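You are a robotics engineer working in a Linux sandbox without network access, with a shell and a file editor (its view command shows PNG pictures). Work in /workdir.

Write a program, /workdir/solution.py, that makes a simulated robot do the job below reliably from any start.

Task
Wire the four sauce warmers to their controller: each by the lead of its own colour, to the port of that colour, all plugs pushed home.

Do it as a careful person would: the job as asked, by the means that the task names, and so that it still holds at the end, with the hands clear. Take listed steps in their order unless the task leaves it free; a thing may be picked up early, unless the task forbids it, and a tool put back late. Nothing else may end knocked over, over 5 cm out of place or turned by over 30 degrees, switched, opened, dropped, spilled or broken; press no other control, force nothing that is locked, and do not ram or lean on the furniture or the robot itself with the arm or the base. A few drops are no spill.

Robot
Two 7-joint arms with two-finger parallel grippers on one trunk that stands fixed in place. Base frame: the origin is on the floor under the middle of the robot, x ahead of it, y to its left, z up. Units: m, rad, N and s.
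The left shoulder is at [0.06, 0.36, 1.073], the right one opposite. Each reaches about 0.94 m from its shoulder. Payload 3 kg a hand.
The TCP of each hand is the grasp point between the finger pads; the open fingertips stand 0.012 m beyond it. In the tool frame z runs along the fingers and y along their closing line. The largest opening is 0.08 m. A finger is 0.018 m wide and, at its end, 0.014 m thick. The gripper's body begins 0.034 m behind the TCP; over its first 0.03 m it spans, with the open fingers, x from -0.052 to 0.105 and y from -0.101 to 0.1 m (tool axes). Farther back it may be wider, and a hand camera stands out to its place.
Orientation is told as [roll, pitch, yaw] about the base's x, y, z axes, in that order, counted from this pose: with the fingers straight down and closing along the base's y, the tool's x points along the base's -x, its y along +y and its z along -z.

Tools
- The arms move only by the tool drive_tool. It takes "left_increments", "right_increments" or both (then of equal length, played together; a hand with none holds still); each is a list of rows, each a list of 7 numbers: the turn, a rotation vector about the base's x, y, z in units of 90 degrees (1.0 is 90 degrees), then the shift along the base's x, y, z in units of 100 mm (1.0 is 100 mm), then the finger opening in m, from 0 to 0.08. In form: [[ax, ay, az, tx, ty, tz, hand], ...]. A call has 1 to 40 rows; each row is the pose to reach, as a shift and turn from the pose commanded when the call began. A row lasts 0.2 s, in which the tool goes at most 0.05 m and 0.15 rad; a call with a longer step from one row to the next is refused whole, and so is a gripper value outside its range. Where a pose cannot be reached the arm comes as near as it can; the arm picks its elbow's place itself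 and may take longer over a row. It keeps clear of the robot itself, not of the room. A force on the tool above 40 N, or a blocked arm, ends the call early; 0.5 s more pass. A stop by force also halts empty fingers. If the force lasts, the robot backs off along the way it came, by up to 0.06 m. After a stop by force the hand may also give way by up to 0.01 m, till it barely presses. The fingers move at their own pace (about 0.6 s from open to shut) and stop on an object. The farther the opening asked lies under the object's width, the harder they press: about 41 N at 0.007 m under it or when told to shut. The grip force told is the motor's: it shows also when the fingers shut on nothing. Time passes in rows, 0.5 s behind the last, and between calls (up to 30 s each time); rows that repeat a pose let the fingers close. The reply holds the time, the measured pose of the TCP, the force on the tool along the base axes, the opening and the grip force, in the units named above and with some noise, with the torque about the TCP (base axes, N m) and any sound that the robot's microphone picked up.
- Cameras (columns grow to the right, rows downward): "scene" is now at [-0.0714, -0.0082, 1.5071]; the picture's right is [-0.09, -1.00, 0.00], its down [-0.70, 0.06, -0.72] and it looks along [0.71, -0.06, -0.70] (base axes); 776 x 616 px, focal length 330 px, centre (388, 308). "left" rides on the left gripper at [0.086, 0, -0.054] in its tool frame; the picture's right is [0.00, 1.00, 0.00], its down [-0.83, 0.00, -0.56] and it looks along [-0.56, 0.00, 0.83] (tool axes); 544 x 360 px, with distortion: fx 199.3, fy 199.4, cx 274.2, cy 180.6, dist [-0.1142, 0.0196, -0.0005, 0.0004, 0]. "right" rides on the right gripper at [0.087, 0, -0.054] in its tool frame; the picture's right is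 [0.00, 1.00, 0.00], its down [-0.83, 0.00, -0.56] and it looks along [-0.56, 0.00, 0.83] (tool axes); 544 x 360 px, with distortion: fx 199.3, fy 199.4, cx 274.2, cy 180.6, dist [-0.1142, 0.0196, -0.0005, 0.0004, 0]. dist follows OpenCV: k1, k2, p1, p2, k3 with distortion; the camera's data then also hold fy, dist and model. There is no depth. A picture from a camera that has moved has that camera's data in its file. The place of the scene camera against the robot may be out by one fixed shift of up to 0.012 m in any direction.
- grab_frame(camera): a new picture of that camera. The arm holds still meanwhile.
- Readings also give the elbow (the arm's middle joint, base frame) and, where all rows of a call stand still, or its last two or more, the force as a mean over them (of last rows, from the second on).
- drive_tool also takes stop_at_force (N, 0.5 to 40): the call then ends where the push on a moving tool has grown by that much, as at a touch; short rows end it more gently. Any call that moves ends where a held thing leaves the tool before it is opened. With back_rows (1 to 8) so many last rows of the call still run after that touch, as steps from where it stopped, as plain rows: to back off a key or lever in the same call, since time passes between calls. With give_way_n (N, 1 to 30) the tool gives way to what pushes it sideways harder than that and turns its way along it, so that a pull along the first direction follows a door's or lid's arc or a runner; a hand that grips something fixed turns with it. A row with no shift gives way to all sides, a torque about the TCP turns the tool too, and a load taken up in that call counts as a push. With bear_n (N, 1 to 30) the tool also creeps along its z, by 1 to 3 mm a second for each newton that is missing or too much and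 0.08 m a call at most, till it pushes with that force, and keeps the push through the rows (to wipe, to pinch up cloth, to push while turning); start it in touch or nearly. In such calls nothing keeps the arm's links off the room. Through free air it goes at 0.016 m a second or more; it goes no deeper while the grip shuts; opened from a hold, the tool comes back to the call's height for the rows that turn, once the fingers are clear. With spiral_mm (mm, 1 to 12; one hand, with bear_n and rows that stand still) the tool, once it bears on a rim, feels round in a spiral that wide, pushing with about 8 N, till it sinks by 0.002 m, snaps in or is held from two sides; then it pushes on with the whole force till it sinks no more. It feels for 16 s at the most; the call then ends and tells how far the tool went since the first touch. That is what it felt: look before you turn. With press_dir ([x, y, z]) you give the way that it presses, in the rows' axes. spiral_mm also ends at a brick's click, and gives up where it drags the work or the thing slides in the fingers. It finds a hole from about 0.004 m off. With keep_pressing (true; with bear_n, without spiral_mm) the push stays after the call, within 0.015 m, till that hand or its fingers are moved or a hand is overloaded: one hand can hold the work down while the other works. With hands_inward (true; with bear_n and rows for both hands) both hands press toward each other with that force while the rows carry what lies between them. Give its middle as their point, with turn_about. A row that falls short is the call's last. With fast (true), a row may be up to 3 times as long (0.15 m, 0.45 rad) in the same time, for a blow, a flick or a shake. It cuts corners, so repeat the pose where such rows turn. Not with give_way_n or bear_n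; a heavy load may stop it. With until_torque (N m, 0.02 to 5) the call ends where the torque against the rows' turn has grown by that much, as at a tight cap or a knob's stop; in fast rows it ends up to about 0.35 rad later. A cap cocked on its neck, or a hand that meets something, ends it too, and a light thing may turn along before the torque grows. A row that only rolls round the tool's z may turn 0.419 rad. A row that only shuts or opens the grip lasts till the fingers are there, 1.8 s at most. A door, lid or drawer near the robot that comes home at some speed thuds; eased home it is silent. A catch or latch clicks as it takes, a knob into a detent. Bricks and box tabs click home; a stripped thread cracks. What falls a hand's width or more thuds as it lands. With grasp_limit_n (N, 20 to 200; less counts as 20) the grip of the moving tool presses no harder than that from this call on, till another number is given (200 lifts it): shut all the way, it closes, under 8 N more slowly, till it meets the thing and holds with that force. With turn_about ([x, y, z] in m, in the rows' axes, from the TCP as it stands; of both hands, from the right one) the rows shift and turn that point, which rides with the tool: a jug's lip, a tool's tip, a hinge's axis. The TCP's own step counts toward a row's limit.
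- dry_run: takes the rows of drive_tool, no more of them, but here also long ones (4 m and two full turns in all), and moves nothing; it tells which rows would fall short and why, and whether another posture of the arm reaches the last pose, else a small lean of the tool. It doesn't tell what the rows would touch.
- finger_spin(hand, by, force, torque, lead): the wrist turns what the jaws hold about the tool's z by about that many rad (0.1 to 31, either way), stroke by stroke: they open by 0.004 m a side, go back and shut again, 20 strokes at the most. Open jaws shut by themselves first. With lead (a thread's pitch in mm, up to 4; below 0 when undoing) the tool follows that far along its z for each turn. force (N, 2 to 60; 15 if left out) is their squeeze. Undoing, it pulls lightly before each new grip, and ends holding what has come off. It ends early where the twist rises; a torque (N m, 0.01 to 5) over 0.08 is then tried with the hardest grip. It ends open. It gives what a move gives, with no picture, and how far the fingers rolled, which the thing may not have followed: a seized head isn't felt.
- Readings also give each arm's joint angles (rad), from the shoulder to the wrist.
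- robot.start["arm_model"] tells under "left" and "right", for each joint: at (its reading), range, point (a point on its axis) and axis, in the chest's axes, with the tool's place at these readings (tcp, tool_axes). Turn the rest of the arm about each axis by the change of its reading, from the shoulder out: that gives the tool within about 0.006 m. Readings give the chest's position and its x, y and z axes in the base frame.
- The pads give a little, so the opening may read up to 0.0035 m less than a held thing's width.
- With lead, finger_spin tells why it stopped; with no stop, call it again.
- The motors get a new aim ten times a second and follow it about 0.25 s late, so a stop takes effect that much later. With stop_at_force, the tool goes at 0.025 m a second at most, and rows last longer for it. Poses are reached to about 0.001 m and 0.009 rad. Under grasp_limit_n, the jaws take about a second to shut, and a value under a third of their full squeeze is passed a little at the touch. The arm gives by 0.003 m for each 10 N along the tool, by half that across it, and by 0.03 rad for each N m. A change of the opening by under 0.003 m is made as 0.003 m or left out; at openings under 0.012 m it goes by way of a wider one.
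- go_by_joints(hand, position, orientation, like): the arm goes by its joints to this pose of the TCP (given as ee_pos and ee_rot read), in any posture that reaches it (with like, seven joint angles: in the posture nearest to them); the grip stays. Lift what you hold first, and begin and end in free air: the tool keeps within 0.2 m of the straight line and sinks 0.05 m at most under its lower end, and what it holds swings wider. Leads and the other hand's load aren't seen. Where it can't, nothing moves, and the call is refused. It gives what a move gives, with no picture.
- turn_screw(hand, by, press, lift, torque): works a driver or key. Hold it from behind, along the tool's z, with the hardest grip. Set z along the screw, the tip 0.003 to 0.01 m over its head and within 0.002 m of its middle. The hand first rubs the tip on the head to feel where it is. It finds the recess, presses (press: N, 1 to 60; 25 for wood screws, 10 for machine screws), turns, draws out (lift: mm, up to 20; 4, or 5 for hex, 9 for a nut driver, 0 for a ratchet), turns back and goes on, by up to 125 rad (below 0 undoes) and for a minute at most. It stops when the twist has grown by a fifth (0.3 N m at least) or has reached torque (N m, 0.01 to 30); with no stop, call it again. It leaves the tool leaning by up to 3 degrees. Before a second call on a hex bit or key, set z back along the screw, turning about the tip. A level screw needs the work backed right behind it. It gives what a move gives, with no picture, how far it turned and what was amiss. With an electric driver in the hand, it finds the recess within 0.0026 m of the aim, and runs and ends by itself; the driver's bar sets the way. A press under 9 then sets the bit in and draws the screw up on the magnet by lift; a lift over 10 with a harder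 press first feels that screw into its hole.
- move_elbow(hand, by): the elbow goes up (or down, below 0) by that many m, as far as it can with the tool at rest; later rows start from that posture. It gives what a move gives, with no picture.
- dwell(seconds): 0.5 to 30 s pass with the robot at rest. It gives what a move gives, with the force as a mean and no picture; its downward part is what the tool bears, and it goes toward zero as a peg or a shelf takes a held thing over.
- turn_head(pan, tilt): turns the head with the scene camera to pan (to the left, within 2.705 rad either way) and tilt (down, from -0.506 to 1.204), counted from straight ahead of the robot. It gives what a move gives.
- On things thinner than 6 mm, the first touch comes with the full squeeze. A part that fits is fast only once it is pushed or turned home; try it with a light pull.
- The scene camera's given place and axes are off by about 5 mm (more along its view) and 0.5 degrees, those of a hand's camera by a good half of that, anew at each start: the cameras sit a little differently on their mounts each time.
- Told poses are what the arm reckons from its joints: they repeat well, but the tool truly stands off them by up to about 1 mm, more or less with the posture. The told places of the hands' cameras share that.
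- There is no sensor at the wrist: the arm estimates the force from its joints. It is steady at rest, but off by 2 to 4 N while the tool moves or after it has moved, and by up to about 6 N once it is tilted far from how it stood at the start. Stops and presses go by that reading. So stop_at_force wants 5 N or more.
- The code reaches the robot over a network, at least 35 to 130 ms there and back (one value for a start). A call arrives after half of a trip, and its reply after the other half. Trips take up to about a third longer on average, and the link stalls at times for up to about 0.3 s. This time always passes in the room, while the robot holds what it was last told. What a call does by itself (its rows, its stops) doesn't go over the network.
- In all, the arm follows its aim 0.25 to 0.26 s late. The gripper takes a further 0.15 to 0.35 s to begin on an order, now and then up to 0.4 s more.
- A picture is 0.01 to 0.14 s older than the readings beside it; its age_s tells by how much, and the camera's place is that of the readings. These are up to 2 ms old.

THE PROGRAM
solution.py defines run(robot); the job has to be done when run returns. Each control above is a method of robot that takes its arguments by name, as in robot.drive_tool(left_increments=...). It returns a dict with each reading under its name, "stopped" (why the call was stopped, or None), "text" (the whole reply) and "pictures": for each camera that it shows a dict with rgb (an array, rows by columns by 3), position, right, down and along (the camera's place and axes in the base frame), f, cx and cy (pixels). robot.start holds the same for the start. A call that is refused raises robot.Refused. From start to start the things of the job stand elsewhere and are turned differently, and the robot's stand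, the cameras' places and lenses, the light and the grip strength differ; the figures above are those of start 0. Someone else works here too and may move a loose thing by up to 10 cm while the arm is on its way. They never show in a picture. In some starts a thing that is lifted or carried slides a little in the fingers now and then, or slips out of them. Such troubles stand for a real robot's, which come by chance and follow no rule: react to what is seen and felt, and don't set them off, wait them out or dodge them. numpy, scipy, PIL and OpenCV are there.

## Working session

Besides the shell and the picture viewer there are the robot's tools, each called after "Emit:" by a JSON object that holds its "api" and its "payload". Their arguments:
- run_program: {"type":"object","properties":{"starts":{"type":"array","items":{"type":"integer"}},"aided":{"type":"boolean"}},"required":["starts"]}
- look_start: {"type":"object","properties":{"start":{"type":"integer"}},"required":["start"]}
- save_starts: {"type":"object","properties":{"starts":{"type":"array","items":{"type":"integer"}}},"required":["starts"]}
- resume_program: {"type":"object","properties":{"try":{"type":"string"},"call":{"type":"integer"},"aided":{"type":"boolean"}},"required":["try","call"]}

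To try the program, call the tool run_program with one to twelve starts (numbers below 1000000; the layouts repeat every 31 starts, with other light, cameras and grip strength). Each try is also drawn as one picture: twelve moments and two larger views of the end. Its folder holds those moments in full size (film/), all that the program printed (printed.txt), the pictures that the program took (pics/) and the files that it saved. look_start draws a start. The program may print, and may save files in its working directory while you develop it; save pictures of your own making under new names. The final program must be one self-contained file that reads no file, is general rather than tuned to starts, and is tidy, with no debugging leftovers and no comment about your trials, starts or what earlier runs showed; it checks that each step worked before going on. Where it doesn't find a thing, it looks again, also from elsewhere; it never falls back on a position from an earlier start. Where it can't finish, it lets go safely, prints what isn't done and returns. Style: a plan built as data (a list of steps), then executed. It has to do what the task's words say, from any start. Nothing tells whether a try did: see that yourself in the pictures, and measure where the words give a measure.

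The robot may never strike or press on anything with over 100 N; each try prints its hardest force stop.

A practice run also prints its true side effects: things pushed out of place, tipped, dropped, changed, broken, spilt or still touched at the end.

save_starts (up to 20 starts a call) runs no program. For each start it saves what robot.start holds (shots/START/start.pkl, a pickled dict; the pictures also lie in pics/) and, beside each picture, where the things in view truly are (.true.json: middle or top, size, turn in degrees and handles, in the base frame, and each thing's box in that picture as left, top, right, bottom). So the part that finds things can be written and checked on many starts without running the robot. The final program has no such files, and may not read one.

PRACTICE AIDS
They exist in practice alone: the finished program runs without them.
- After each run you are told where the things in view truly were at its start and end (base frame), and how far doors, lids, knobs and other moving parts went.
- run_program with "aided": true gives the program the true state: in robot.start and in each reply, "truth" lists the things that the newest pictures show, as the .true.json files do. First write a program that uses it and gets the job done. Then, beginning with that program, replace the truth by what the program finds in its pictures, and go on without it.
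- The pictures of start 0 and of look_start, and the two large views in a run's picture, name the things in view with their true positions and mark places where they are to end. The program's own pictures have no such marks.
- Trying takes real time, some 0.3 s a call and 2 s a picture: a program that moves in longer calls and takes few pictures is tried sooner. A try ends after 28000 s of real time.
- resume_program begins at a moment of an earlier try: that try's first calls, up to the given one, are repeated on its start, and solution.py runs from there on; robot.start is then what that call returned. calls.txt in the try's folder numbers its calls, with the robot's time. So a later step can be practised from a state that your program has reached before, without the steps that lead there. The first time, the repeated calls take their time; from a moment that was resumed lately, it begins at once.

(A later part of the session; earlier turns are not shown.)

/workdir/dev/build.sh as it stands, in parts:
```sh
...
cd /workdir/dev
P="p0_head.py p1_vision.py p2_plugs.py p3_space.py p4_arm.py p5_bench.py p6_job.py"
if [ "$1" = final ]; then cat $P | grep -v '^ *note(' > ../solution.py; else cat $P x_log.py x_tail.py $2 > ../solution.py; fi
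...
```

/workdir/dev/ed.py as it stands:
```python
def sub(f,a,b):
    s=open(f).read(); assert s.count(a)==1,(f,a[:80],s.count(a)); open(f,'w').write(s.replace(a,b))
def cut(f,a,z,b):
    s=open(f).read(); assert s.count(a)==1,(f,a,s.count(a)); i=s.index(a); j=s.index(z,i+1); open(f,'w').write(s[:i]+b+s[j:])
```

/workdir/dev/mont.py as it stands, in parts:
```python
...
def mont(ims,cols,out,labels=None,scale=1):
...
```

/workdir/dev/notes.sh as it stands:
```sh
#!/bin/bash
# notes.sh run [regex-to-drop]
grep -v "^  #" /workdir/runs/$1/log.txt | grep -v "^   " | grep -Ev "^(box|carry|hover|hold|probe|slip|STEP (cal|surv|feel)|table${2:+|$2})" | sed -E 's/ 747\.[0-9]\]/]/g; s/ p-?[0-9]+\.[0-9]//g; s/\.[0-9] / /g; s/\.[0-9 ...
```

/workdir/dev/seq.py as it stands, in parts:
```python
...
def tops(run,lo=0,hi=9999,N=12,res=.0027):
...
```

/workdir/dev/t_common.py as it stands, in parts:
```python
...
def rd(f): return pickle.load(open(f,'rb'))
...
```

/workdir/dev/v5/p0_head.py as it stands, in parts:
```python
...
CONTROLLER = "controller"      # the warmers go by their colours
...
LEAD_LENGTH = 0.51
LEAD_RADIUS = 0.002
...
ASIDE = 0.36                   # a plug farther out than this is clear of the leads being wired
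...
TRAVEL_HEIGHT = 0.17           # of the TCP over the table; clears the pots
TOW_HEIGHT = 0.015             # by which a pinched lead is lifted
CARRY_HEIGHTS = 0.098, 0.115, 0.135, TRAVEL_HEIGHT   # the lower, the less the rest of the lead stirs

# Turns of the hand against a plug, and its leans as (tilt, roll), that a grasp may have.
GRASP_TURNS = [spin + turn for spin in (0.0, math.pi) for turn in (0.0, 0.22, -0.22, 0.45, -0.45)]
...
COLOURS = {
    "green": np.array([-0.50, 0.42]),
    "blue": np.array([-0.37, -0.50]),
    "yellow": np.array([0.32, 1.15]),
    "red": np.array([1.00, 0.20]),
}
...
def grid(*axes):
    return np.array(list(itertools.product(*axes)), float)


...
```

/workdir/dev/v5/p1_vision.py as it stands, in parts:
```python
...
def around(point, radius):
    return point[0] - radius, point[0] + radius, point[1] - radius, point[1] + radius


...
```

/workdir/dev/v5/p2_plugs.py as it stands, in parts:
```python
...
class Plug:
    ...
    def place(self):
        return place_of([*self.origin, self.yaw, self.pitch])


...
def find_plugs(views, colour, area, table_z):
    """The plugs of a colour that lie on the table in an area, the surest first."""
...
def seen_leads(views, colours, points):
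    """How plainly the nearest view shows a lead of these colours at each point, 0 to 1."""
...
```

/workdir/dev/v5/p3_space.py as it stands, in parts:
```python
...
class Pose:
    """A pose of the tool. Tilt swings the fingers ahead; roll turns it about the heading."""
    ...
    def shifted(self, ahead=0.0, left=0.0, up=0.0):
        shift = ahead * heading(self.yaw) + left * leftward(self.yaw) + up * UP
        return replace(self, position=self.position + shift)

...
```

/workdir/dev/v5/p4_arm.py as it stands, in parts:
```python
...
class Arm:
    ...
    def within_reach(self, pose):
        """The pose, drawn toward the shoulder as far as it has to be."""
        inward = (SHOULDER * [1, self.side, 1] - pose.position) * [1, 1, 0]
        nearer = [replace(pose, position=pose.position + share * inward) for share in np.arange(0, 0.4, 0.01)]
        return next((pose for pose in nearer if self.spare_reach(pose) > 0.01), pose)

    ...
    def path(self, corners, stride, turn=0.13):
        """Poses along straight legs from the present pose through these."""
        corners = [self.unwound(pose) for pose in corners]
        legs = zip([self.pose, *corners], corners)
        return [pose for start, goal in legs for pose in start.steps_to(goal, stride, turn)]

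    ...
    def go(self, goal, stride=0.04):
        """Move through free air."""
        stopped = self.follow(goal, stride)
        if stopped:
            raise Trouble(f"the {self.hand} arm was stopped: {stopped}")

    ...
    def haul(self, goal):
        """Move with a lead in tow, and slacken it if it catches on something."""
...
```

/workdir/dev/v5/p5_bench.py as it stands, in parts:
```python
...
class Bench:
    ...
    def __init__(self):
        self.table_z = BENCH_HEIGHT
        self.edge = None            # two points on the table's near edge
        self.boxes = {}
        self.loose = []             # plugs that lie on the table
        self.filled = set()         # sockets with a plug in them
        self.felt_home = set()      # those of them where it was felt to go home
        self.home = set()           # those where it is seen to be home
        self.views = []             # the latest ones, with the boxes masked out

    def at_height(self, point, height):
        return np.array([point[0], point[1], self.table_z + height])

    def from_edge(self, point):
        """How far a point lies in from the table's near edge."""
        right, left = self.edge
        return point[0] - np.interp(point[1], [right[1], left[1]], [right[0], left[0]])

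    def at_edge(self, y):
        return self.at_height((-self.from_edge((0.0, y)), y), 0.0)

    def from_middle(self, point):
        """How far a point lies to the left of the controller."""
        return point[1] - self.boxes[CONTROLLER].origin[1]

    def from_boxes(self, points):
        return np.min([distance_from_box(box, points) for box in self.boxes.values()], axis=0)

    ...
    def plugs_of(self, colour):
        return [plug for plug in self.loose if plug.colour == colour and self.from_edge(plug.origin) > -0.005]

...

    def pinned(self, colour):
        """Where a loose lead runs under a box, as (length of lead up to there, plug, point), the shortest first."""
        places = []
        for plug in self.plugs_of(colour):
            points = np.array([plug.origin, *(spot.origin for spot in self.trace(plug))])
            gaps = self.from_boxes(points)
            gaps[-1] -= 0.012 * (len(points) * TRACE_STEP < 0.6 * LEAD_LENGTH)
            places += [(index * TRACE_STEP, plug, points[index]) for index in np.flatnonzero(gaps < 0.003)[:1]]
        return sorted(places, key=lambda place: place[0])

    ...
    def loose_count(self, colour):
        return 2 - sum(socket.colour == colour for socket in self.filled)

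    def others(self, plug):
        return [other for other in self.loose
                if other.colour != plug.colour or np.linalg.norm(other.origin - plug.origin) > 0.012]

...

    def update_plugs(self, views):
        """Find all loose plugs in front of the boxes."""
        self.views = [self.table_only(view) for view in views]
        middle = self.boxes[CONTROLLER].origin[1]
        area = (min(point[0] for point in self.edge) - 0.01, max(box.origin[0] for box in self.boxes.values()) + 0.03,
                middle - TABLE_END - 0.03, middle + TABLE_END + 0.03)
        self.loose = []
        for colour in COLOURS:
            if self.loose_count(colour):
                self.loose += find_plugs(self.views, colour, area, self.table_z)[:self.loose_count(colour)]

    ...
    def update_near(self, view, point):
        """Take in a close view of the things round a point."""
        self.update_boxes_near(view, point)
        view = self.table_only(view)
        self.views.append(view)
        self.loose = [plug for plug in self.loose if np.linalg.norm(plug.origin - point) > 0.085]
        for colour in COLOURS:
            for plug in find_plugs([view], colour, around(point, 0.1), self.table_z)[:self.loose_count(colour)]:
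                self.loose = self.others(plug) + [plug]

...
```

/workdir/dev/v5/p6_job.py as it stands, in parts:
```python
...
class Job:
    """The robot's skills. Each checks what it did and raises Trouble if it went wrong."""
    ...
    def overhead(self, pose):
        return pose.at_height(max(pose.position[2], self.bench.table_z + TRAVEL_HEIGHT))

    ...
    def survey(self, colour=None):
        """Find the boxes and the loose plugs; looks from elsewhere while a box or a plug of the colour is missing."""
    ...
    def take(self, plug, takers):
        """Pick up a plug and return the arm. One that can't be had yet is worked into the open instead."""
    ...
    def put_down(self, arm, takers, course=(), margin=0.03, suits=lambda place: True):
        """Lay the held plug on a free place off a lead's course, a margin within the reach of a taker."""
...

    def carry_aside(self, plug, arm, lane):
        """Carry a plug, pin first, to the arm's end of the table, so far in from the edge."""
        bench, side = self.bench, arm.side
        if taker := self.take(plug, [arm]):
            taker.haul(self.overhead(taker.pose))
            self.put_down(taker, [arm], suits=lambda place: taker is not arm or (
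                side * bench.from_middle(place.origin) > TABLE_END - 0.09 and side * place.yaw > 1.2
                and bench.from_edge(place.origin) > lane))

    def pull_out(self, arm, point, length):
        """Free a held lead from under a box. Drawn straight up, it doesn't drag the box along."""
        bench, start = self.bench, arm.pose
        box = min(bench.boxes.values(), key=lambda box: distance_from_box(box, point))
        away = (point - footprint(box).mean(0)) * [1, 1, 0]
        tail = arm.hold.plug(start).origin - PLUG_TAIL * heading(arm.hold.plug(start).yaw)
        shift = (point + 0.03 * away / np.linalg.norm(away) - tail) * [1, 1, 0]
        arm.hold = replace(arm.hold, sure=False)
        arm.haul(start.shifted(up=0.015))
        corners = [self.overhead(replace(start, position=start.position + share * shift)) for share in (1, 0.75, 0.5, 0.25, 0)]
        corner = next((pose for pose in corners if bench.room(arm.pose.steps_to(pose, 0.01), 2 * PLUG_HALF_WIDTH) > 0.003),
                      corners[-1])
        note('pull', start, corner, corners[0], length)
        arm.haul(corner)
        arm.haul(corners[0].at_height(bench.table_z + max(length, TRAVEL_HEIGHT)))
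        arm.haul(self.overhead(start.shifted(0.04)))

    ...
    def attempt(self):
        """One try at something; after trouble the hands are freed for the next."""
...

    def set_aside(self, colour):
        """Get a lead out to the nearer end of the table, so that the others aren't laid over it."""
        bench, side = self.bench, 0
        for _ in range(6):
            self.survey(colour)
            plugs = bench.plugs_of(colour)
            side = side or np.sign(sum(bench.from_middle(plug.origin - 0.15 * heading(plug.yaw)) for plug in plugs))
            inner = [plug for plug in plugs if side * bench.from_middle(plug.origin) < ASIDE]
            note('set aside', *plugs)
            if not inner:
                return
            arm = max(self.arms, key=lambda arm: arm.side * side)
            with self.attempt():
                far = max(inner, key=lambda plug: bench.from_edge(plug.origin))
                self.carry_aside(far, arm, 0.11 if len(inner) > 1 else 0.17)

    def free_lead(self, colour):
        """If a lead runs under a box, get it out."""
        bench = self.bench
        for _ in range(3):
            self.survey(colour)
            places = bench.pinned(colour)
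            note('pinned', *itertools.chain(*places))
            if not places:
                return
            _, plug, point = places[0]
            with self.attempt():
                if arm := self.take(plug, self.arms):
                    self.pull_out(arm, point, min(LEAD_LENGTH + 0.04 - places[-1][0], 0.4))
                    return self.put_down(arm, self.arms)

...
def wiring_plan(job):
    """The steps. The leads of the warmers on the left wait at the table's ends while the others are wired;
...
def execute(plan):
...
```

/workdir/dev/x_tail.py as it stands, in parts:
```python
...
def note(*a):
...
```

View /workdir/dev/a.png

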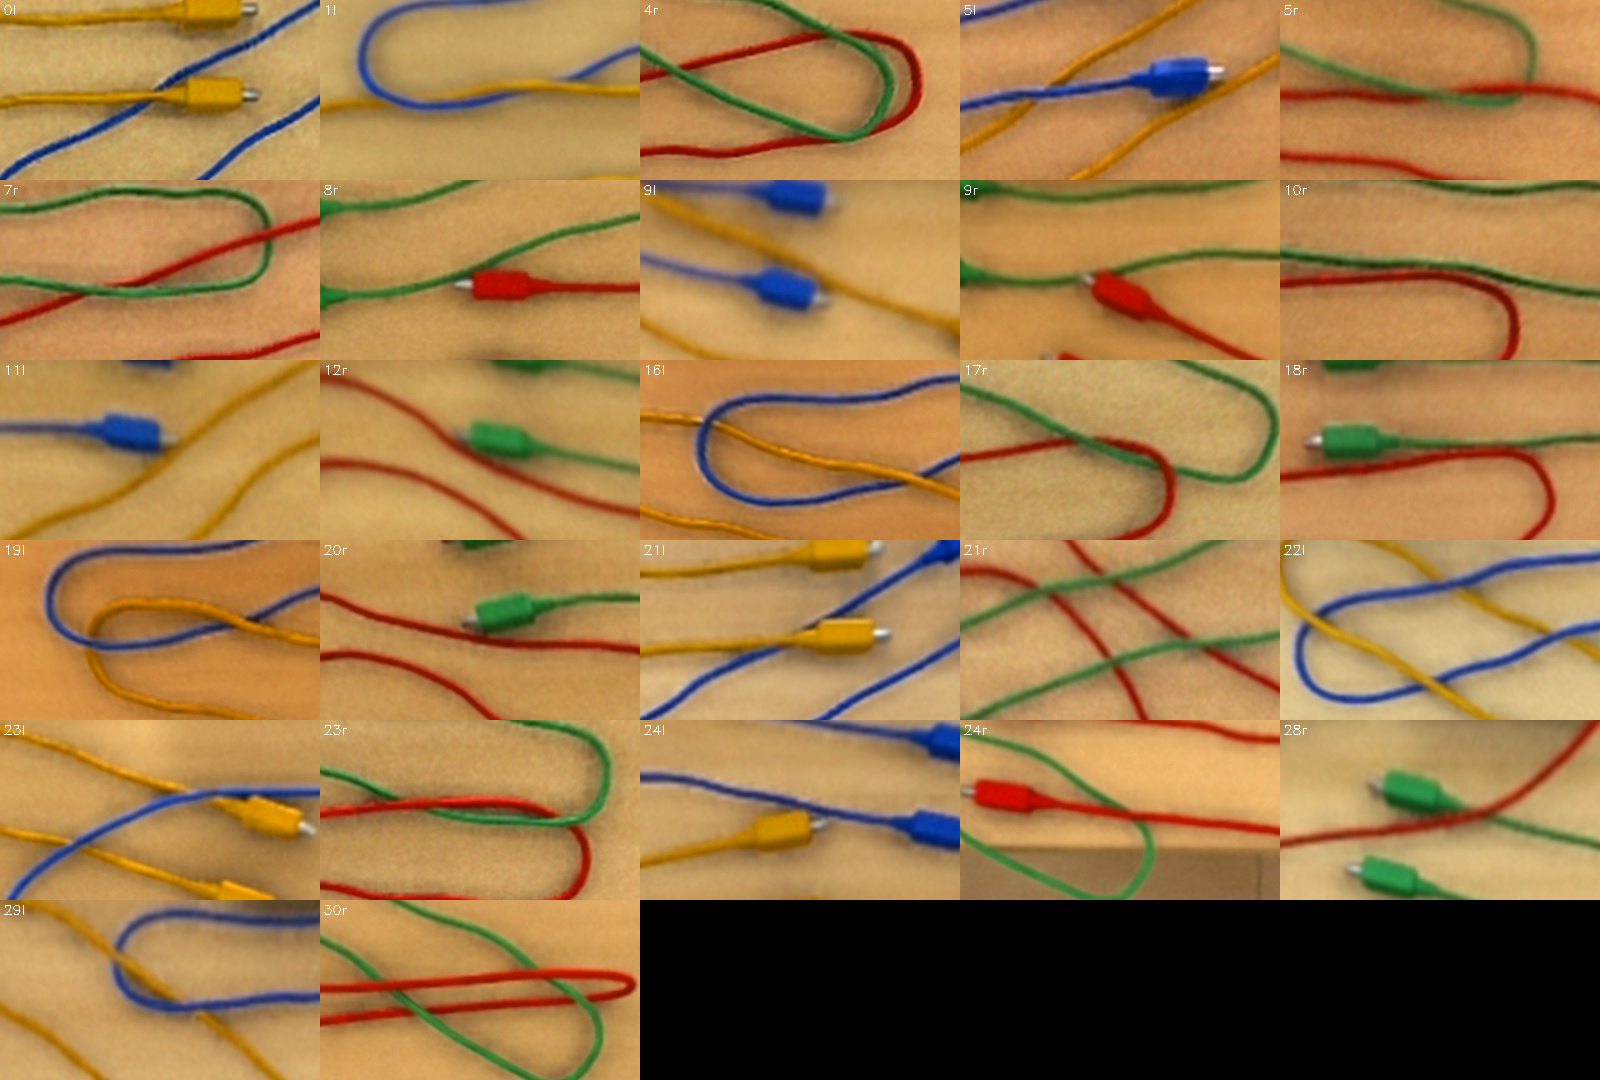

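```bash
cd /workdir/dev
grep -n "def seen_leads" -A12 p2_plugs.py; cat e_aside.py; python3 - <<'EOF'
from ed import *
cut('p6_job.py', '    def carry_aside(self', '    def pull_out(self', '''    def hoist(self, arm, point):
        """Peel the held lead off the table and lift it over a point till it hangs free of the others."""
        top = arm.within_reach(replace(arm.pose, position=self.bench.at_height(point, HOIST_HEIGHT), roll=0.0))
        for pose in (self.overhead(arm.pose), top.shifted(up=-0.6 * LEAD_LENGTH), top):
            arm.haul(pose)
        note('hoisted', arm.pose, arm.force)

    def lay_aside(self, arm):
        """Lower a hanging lead onto the arm's end of the table, in a bend with both plugs outward."""
        bench, side = self.bench, arm.side
        first, *others = [Pose(bench.at_place(inward, side * outward, height), side * yaw)
                          for inward, outward, height, yaw in WAITING_COURSE]
        arm.haul(arm.within_reach(first.at_height(arm.pose.position[2])))
        for pose in [first, *others]:
            arm.go(arm.within_reach(pose), 0.015)
        self.put_down(arm, [arm], suits=lambda place: side * place.yaw > 1.2)

''')
cut('p6_job.py', '    def set_aside(self', '    def free_lead(self', '''    def set_aside(self, colour):
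        """Get a lead out to the nearer end of the table, so that the others aren't laid over it."""
        bench = self.bench
        for _ in range(5):
            self.survey(colour)
            middle = bench.lead_middle(colour)
            arm = max(self.arms, key=lambda arm: arm.side * middle)
            inner = [plug for plug in bench.plugs_of(colour) if arm.side * bench.from_middle(plug.origin) < ASIDE]
            note('set aside', middle, *bench.plugs_of(colour))
            if not inner:
                return
            with self.attempt():
                plug = max(inner, key=lambda plug: bench.from_edge(plug.origin))
                if taker := self.take(plug, [arm]):
                    if taker is arm:
                        self.hoist(arm, bench.at_place(0.11, bench.from_middle(plug.origin) + 0.2 * arm.side))
                        self.lay_aside(arm)
                    else:
                        self.put_down(taker, [arm])

''')
sub('p5_bench.py', '''    def from_middle(self''', '''    def at_place(self, inward, left, height=0.0):
        """The point so far in from the table's edge, to the left of the controller and over the table."""
        return self.at_edge(self.boxes[CONTROLLER].origin[1] + left) + [inward, 0.0, height]

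    def from_middle(self''')
sub('p5_bench.py', '''    def pinned(self''', '''    def lead_middle(self, colour):
        """How far to the left of the controller a loose lead lies on the whole."""
        shifts = grid(np.arange(0.0, 0.22, 0.002), np.arange(-0.5, 0.5, 0.004), [LEAD_RADIUS])
        seen = seen_leads(self.views, [colour], self.at_place(0.0, 0.0) + shifts) ** 4
        return np.average(shifts[:, 1], weights=seen + 1e-9)

    def pinned(self''')
sub('p0_head.py', '''TOW_HEIGHT =''', '''HOIST_HEIGHT = 0.6             # a lead held by one plug hangs clear of the table
TOW_HEIGHT =''')
sub('p0_head.py', '''# Turns of the hand against a plug''', '''# The way of the hand in laying a lead aside: in from the edge, out from the middle, height, yaw.
WAITING_COURSE = ((0.09, 0.6, 0.55, -1.57), (0.09, 0.5, 0.45, -1.57), (0.12, 0.45, 0.39, -0.52),
                  (0.18, 0.45, 0.33, 0.52), (0.21, 0.5, 0.27, 1.57), (0.21, 0.65, 0.12, 1.57))

# Turns of the hand against a plug''')
EOF
cat > e_aside.py <<'EOF'

def _run(spy):
    job = Job(spy)
    execute([(job.calibrate,), (job.survey,), (job.feel_table,)])
    _hoist = job.hoist
    def hoist(arm, point):
        _hoist(arm, point); spy.tag = 'hang'; spy.grab_frame(camera='scene'); spy.tag = ''
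    job.hoist = hoist
    execute(wiring_plan(job)[:2]); job.survey()
EOF
./build.sh dev e_aside.py
```

```text
136:def seen_leads(views, colours, points):
137-    """How plainly the nearest view shows a lead of these colours at each point, 0 to 1."""
138-    shown = np.zeros(points.shape[:-1])
139-    middle = points.reshape(-1, 3).mean(0)
140-    for view in sorted(views, key=lambda view: -np.linalg.norm(view.camera[:3, 3] - middle)):
141-        pixels = view.project(points)
142-        value = np.max([sample(view.maps[colour + " lead"], pixels) for colour in colours], axis=0)
143-        shown = np.where(sample(view.clear, pixels) > 0.99, value, shown)
144-    return shown
145-
146-
147-def trace_lead(views, plug, length, table_z):
148-    """Follow a lead from a plug's tail. Returns spots on it, each heading back to the plug."""
def _run(robot):
    job = Job(robot)
    execute([(job.calibrate,), (job.survey,), (job.feel_table,)])
    plan = [s for s in wiring_plan(job) if s[0].__name__ == 'set_aside']
    execute(plan + [(job.survey,)])
    note('end', *job.bench.loose)
2154 solution.py
```

Emit:
{"api": "run_program", "payload": {"starts": [7,22,1,17], "aided": true}}

```text
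start 7: the program ran to its end; ended at 303 s after 131 calls; force stops 0; side effects: none; picture: runs/035_start7/film.png
truly, at the start (base frame, m): red lead middle [0.617, -0.242, 0.743]; red plug middle [0.558, -0.101, 0.746], turned 27.0 degrees; red plug middle [0.595, -0.096, 0.746], turned 54.0 degrees; yellow lead middle [0.504, 0.264, 0.739]; yellow plug middle [0.547, 0.119, 0.746], turned -134.0 degrees; yellow plug middle [0.587, 0.138, 0.746], turned -155.0 degrees; green lead middle [0.65, -0.158, 0.743]; green plug middle [0.624, -0.012, 0.746], turned 175.0 degrees; green plug middle [0.667, -0.006, 0.746], turned 88.0 degrees; blue lead middle [0.688, 0.35, 0.742]; blue plug middle [0.678, 0.2, 0.746], turned 113.0 degrees; blue plug middle [0.722, 0.203, 0.746], turned 78.0 degrees; pesto warmer middle [0.791, -0.138, 0.808], turned -91.0 degrees; gravy warmer middle [0.773, 0.39, 0.808], turned -85.0 degrees; curry warmer middle [0.827, 0.232, 0.808], turned -89.0 degrees; cream warmer middle [0.816, -0.275, 0.808], turned -96.0 degrees
truly, at the end (base frame, m): red lead middle [0.711, -0.469, 0.746]; red plug middle [0.625, -0.598, 0.746], turned 28.0 degrees; red plug middle [0.713, -0.599, 0.749], turned 95.0 degrees; yellow lead middle [0.723, 0.571, 0.744]; yellow plug middle [0.616, 0.682, 0.746], turned 172.0 degrees; yellow plug middle [0.715, 0.712, 0.748], turned 86.0 degrees; green lead middle [0.616, -0.235, 0.744]; green plug middle [0.651, -0.086, 0.747], turned 85.0 degrees; green plug middle [0.669, -0.107, 0.747], turned -127.0 degrees; blue lead middle [0.688, 0.35, 0.742]; blue plug middle [0.678, 0.2, 0.746], turned 113.0 degrees; blue plug middle [0.722, 0.203, 0.746], turned 78.0 degrees; pesto warmer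 middle [0.791, -0.138, 0.808], turned -91.0 degrees; cream warmer middle [0.816, -0.275, 0.808], turned -96.0 degrees; curry warmer middle [0.827, 0.232, 0.808], turned -89.0 degrees; warmer controller middle [0.77, 0.048, 0.771], turned -94.0 degrees

start 22: the program ran to its end; ended at 238 s after 97 calls; force stops 0; side effects: none; picture: runs/035_start22/film.png
truly, at the start (base frame, m): red lead middle [0.619, -0.157, 0.742]; red plug middle [0.602, -0.007, 0.746], turned -77.0 degrees; red plug middle [0.646, -0.008, 0.746], turned 2.0 degrees; yellow lead middle [0.63, 0.284, 0.744]; yellow plug middle [0.55, 0.158, 0.746], turned 7.0 degrees; yellow plug middle [0.588, 0.137, 0.746], turned -8.0 degrees; green lead middle [0.691, -0.294, 0.742]; green plug middle [0.659, -0.147, 0.746], turned -152.0 degrees; green plug middle [0.703, -0.144, 0.746], turned 3.0 degrees; blue lead middle [0.653, 0.268, 0.744]; blue plug middle [0.666, 0.116, 0.746], turned -82.0 degrees; blue plug middle [0.705, 0.13, 0.746], turned 54.0 degrees; gravy warmer middle [0.783, 0.328, 0.808], turned -85.0 degrees; curry warmer middle [0.812, 0.175, 0.808], turned -83.0 degrees; pesto warmer middle [0.806, -0.193, 0.808], turned -95.0 degrees
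truly, at the end (base frame, m): red lead middle [0.729, -0.529, 0.744]; red plug middle [0.628, -0.648, 0.746], turned 68.0 degrees; red plug middle [0.715, -0.665, 0.748], turned 94.0 degrees; yellow lead middle [0.688, 0.492, 0.746]; yellow plug middle [0.609, 0.596, 0.746], turned -132.0 degrees; yellow plug middle [0.717, 0.649, 0.75], turned 95.0 degrees; green lead middle [0.691, -0.294, 0.742]; green plug middle [0.659, -0.147, 0.746], turned -152.0 degrees; green plug middle [0.703, -0.144, 0.746], turned 3.0 degrees; blue lead middle [0.651, 0.434, 0.744]; blue plug middle [0.589, 0.571, 0.746], turned -158.0 degrees; blue plug middle [0.572, 0.561, 0.746], turned -142.0 degrees; pesto warmer middle [0.806, -0.193, 0.808], turned -95.0 degrees; curry warmer middle [0.812, 0.175, 0.808], turned -83.0 degrees; gravy warmer middle [0.783, 0.328, 0.808], turned -85.0 degrees; warmer controller middle [0.799, -0.007, 0.771], turned -92.0 degrees

start 1: the program ran to its end; ended at 246 s after 104 calls; force stops 0; side effects: none; picture: runs/035_start1/film.png
truly, at the start (base frame, m): red lead middle [0.583, -0.134, 0.742]; red plug middle [0.557, 0.015, 0.746], turned -73.0 degrees; red plug middle [0.601, 0.016, 0.746], turned 6.0 degrees; yellow lead middle [0.555, 0.298, 0.743]; yellow plug middle [0.541, 0.145, 0.746], turned 118.0 degrees; yellow plug middle [0.584, 0.152, 0.746], turned -115.0 degrees; green lead middle [0.786, -0.21, 0.742]; green plug middle [0.679, -0.104, 0.746], turned -42.0 degrees; green plug middle [0.714, -0.078, 0.746], turned -141.0 degrees; blue lead middle [0.62, 0.242, 0.743]; blue plug middle [0.634, 0.095, 0.746], turned -3.0 degrees; blue plug middle [0.677, 0.1, 0.746], turned 25.0 degrees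; gravy warmer middle [0.782, 0.329, 0.808], turned -85.0 degrees; curry warmer middle [0.81, 0.19, 0.808], turned -90.0 degrees; warmer controller middle [0.827, 0.004, 0.771], turned -85.0 degrees; pesto warmer middle [0.899, -0.186, 0.808], turned -101.0 degrees
truly, at the end (base frame, m): red lead middle [0.725, -0.528, 0.744]; red plug middle [0.629, -0.654, 0.746], turned 69.0 degrees; red plug middle [0.715, -0.66, 0.748], turned 96.0 degrees; yellow lead middle [0.713, 0.513, 0.744]; yellow plug middle [0.633, 0.647, 0.746], turned 148.0 degrees; yellow plug middle [0.714, 0.65, 0.748], turned 85.0 degrees; green lead middle [0.786, -0.21, 0.742]; green plug middle [0.679, -0.104, 0.746], turned -42.0 degrees; green plug middle [0.714, -0.078, 0.746], turned -141.0 degrees; blue lead middle [0.622, 0.251, 0.742]; blue plug middle [0.624, 0.109, 0.746], turned -103.0 degrees; blue plug middle [0.677, 0.101, 0.746], turned 110.0 degrees; curry warmer middle [0.81, 0.19, 0.808], turned -90.0 degrees; gravy warmer middle [0.782, 0.329, 0.808], turned -85.0 degrees; pesto warmer middle [0.899, -0.186, 0.808], turned -101.0 degrees; warmer controller middle [0.827, 0.004, 0.771], turned -85.0 degrees

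start 17: the program ran to its end; ended at 204 s after 92 calls; force stops 0; side effects: none; picture: runs/035_start17/film.png
truly, at the start (base frame, m): red lead middle [0.571, -0.223, 0.743]; red plug middle [0.537, -0.076, 0.746], turned 141.0 degrees; red plug middle [0.581, -0.073, 0.746], turned -178.0 degrees; yellow lead middle [0.673, 0.256, 0.742]; yellow plug middle [0.655, 0.106, 0.746], turned -177.0 degrees; yellow plug middle [0.699, 0.107, 0.746], turned -33.0 degrees; green lead middle [0.638, -0.28, 0.743]; green plug middle [0.667, -0.133, 0.746], turned -122.0 degrees; green plug middle [0.71, -0.145, 0.746], turned -36.0 degrees; blue lead middle [0.758, 0.083, 0.742]; blue plug middle [0.667, -0.037, 0.746], turned -64.0 degrees; blue plug middle [0.706, -0.058, 0.746], turned -87.0 degrees; curry warmer middle [0.792, 0.133, 0.809], turned -84.0 degrees; pesto warmer middle [0.822, -0.244, 0.808], turned -94.0 degrees; gravy warmer middle [0.812, 0.284, 0.808], turned -80.0 degrees; cream warmer middle [0.851, -0.409, 0.808], turned -111.0 degrees
truly, at the end (base frame, m): red lead middle [0.748, -0.582, 0.744]; red plug middle [0.635, -0.685, 0.746], turned 34.0 degrees; red plug middle [0.713, -0.711, 0.749], turned 91.0 degrees; yellow lead middle [0.626, 0.464, 0.742]; yellow plug middle [0.612, 0.319, 0.746], turned -119.0 degrees; yellow plug middle [0.684, 0.315, 0.746], turned 93.0 degrees; green lead middle [0.65, -0.3, 0.744]; green plug middle [0.695, -0.177, 0.746], turned 156.0 degrees; green plug middle [0.733, -0.162, 0.746], turned -126.0 degrees; blue lead middle [0.758, 0.083, 0.742]; blue plug middle [0.667, -0.037, 0.746], turned -64.0 degrees; blue plug middle [0.706, -0.058, 0.746], turned -87.0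 degrees; curry warmer middle [0.792, 0.133, 0.809], turned -84.0 degrees; pesto warmer middle [0.822, -0.244, 0.808], turned -94.0 degrees; gravy warmer middle [0.812, 0.284, 0.808], turned -80.0 degrees; warmer controller middle [0.827, -0.057, 0.771], turned -97.0 degrees
```

```bash
cd /workdir/dev; cat > t_end.py <<'EOF'
# t_end.py NNN : last top view of each start of a run (+ hang pictures with 'h')
from seq import *
O=[];L=[]
for r in sorted(glob.glob(f'/workdir/runs/{sys.argv[1]}_start*'),key=lambda r:int(r.split('start')[1])):
    n=max(int(os.path.basename(f)[1:4]) for f in glob.glob(r+'/p[0-9]*.pkl'))
    for lo in range(n-1,0,-1):
        o,l=tops(os.path.basename(r),lo,9999,1)
        if o: break
    O+=o; L+=l
    if len(sys.argv)>2:
        for f in (sorted(glob.glob(r+'/p*hang*'))+[None]*2)[:2]:
            O.append(cv2.resize(rd(f)['pictures']['scene']['rgb'][90:420],O[0].shape[1::-1]) if f else 0*O[0]); L.append('')
mont(O,3,'/workdir/dev/a.png',L)
EOF
python3 t_end.py 035 h; ./notes.sh 035_start7 | cut -c1-130 | head -20;  ./notes.sh 035_start17 | cut -c1-130 | head -8
```

```text
STEP set_aside yellow @28 p10
set aside 0.1324 yellow[584 138 746] y294 yellow[545. 118 746] y294 @33 p12
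take yellow[585 137 746] y295 0.4726 left G(a0 u0.00 t0.30 r0.00 c1 e0) @37 p13
hoisted P[610. 338. 1340.] y-65 t0.30 r0.00 [-0 -1 -1] @47 p14
put yellow[714. 711 746] y86 0.0000 0.0000 @55 p15
set aside 0.4580 yellow[713 712 746] y87 yellow[808 183 746] y253 @66 p17
take yellow[784 186 746] y272 @69 p18
rake P[801. 204. 759.] y19 t0.38 r-0.17 -0.0147 @69 p18
TROUBLE there is no room behind the yellow plug @69 p18
set aside 0.3748 yellow[713 712 746] y87 yellow[818 181 746] y189 @73 p20
TROUBLE the yellow plug isn't where it seemed to be @76 p21
set aside 0.4872 yellow[713. 713. 746] y86 yellow[807 182 746] y265 @80 p23
take yellow[784 187. 746] y272 @83 p24
TROUBLE there is no room to pinch the lead @83 p24
set aside 0.4886 yellow[713 712 746] y87 yellow[815 184 746] y209 @87 p26
TROUBLE the yellow plug isn't where it seemed to be @90 p27
STEP set_aside red @90 p27
set aside -0.2417 red[596 -86 746] y109 red[558 -91 746] y104 @94 p29
take red[595 -90 746] y108 0.5217 right G(a0 u0.00 t0.30 r0.00 c1 e0) @98 p30
hoisted P[610. -286. 1340.] y106 t0.30 r0.00 [0 1 -3. ] @108 p31
STEP set_aside yellow @23 p8
set aside 0.1998 yellow[698 107 746] y271 yellow[653 106 746] y272 @28 p10
take yellow[698 107 746] y271 @31 p11
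rake P[716. 120. 758.] y7 t0.38 r0.00 -0.0025 @31 p11
TROUBLE there is no room behind the yellow plug @31 p11
set aside 0.1978 yellow[653 105 746] y273 yellow[698 107 746] y271 @35 p13
take yellow[698 107. 746] y272 @38 p14
tow 2.7115 left P[670. 374. 751.] y360 t0.00 r0.00 63 P[615. 577. 766.] y360 t0.00 r0.00 @39 p14
```

View /workdir/dev/a.png

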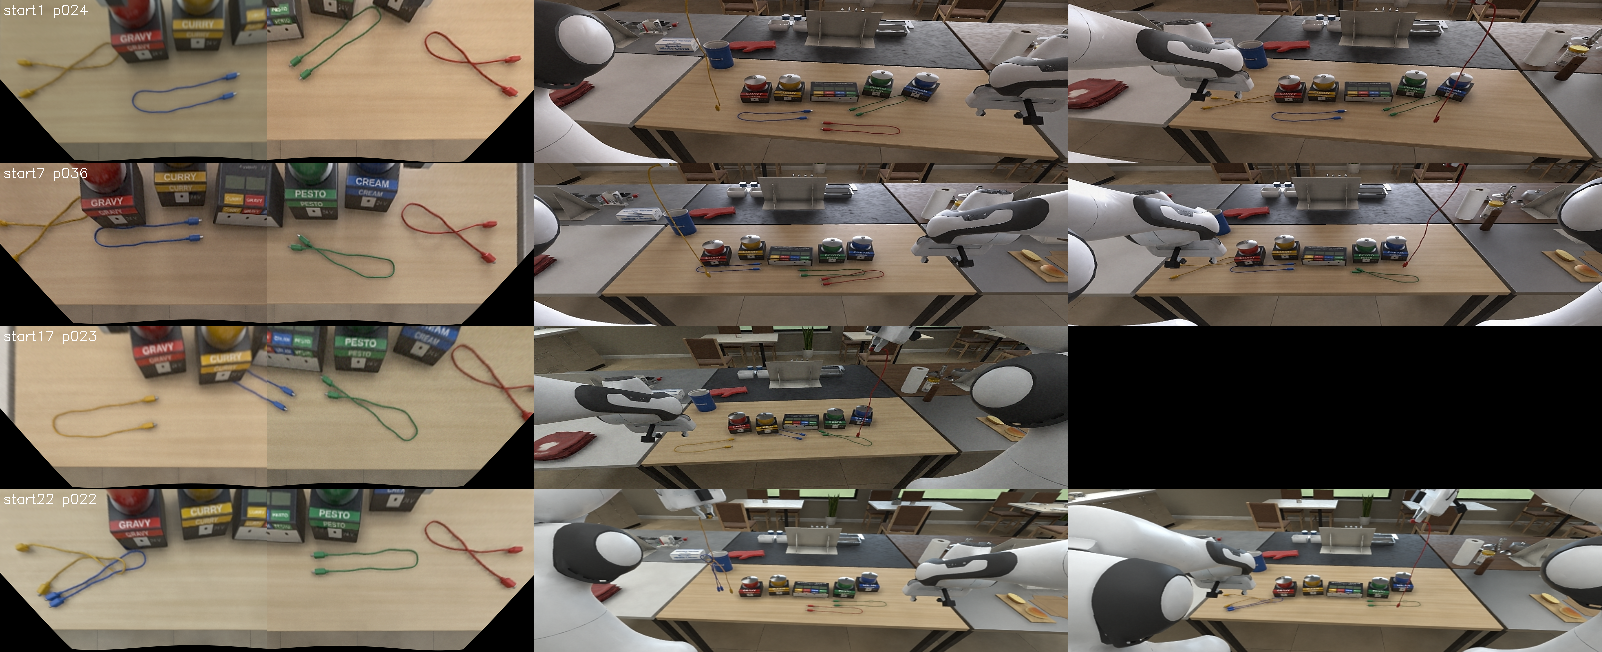

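```bash
cd /workdir/dev; python3 - <<'EOF'
from ed import *
cut('p0_head.py', 'WAITING_COURSE = ', '\n# Turns of the hand against', '''WAITING_COURSE = ((0.08, 0.57, 0.55, -1.57), (0.08, 0.46, 0.44, -1.57), (0.11, 0.42, 0.38, -0.52),
                  (0.15, 0.42, 0.33, 0.52), (0.18, 0.46, 0.27, 1.57), (0.18, 0.62, 0.12, 1.57))
''')
sub('p6_job.py', '''                plug = max(inner, key=lambda plug: bench.from_edge(plug.origin))
                if taker''', '''                plug = min(inner, key=lambda plug: bench.from_edge(plug.origin))
                if taker''')
sub('p5_bench.py', '''        self.loose = []
        for colour in COLOURS:
            if self.loose_count(colour):
                self.loose += find_plugs(self.views, colour, area, self.table_z)[:self.loose_count(colour)]
''', '''        self.loose = [plug for colour in COLOURS for plug in self.find_loose(self.views, colour, area)]
''')
sub('p5_bench.py', '''            for plug in find_plugs([view], colour, around(point, 0.1), self.table_z)[:self.loose_count(colour)]:
''', '''            for plug in self.find_loose([view], colour, around(point, 0.1)):
''')
sub('p5_bench.py', '''    def update_plugs(self''', '''    def find_loose(self, views, colour, area):
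        plugs = find_plugs(views, colour, area, self.table_z) if self.loose_count(colour) else []
        return [plug for plug in plugs if self.from_boxes(plug.origin) > 0.002][:self.loose_count(colour)]

    def update_plugs(self''')
EOF
./build.sh dev e_aside.py; sed -n '/^def find_plugs/,/^def /p' p2_plugs.py
```

```text
2155 solution.py
def find_plugs(views, colour, area, table_z):
    """The plugs of a colour that lie on the table in an area, the surest first."""
    groups, score = plug_pattern(colour)
    matches = match_on_table(views, groups, score, area, 0.002, np.radians(np.arange(0, 360, 15)), table_z)
    fits = []
    for match, place, yaw in peaks(*matches, 0.008, 0.4, 8):
        rough = Plug(colour, place + PLUG_HALF_WIDTH * UP, yaw)
        seeing = [view for view in views if view.look_up(colour, rough.origin[None])[1][0]]
        if seeing:
            view = min(seeing, key=lambda view: np.linalg.norm(view.camera[:3, 3] - place))
            plug, agreeing = fit_plug([view], rough, [0.005, 0.005, 0.0003, 0.3, 0.01])
            if lead_end(view, plug) < 0:
                plug = replace(plug, yaw=wrap(plug.yaw + math.pi))
            if agreeing > 0.5:
                fits.append((match + agreeing, plug))
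    found = []
    for _, plug in sorted(fits, key=lambda fit: -fit[0]):
        if all(distance_from_plug(other, plug.origin) > 0.004 for other in found):
            found.append(plug)
    return found


def find_hanging(views, colour, middle, reach, step):
```

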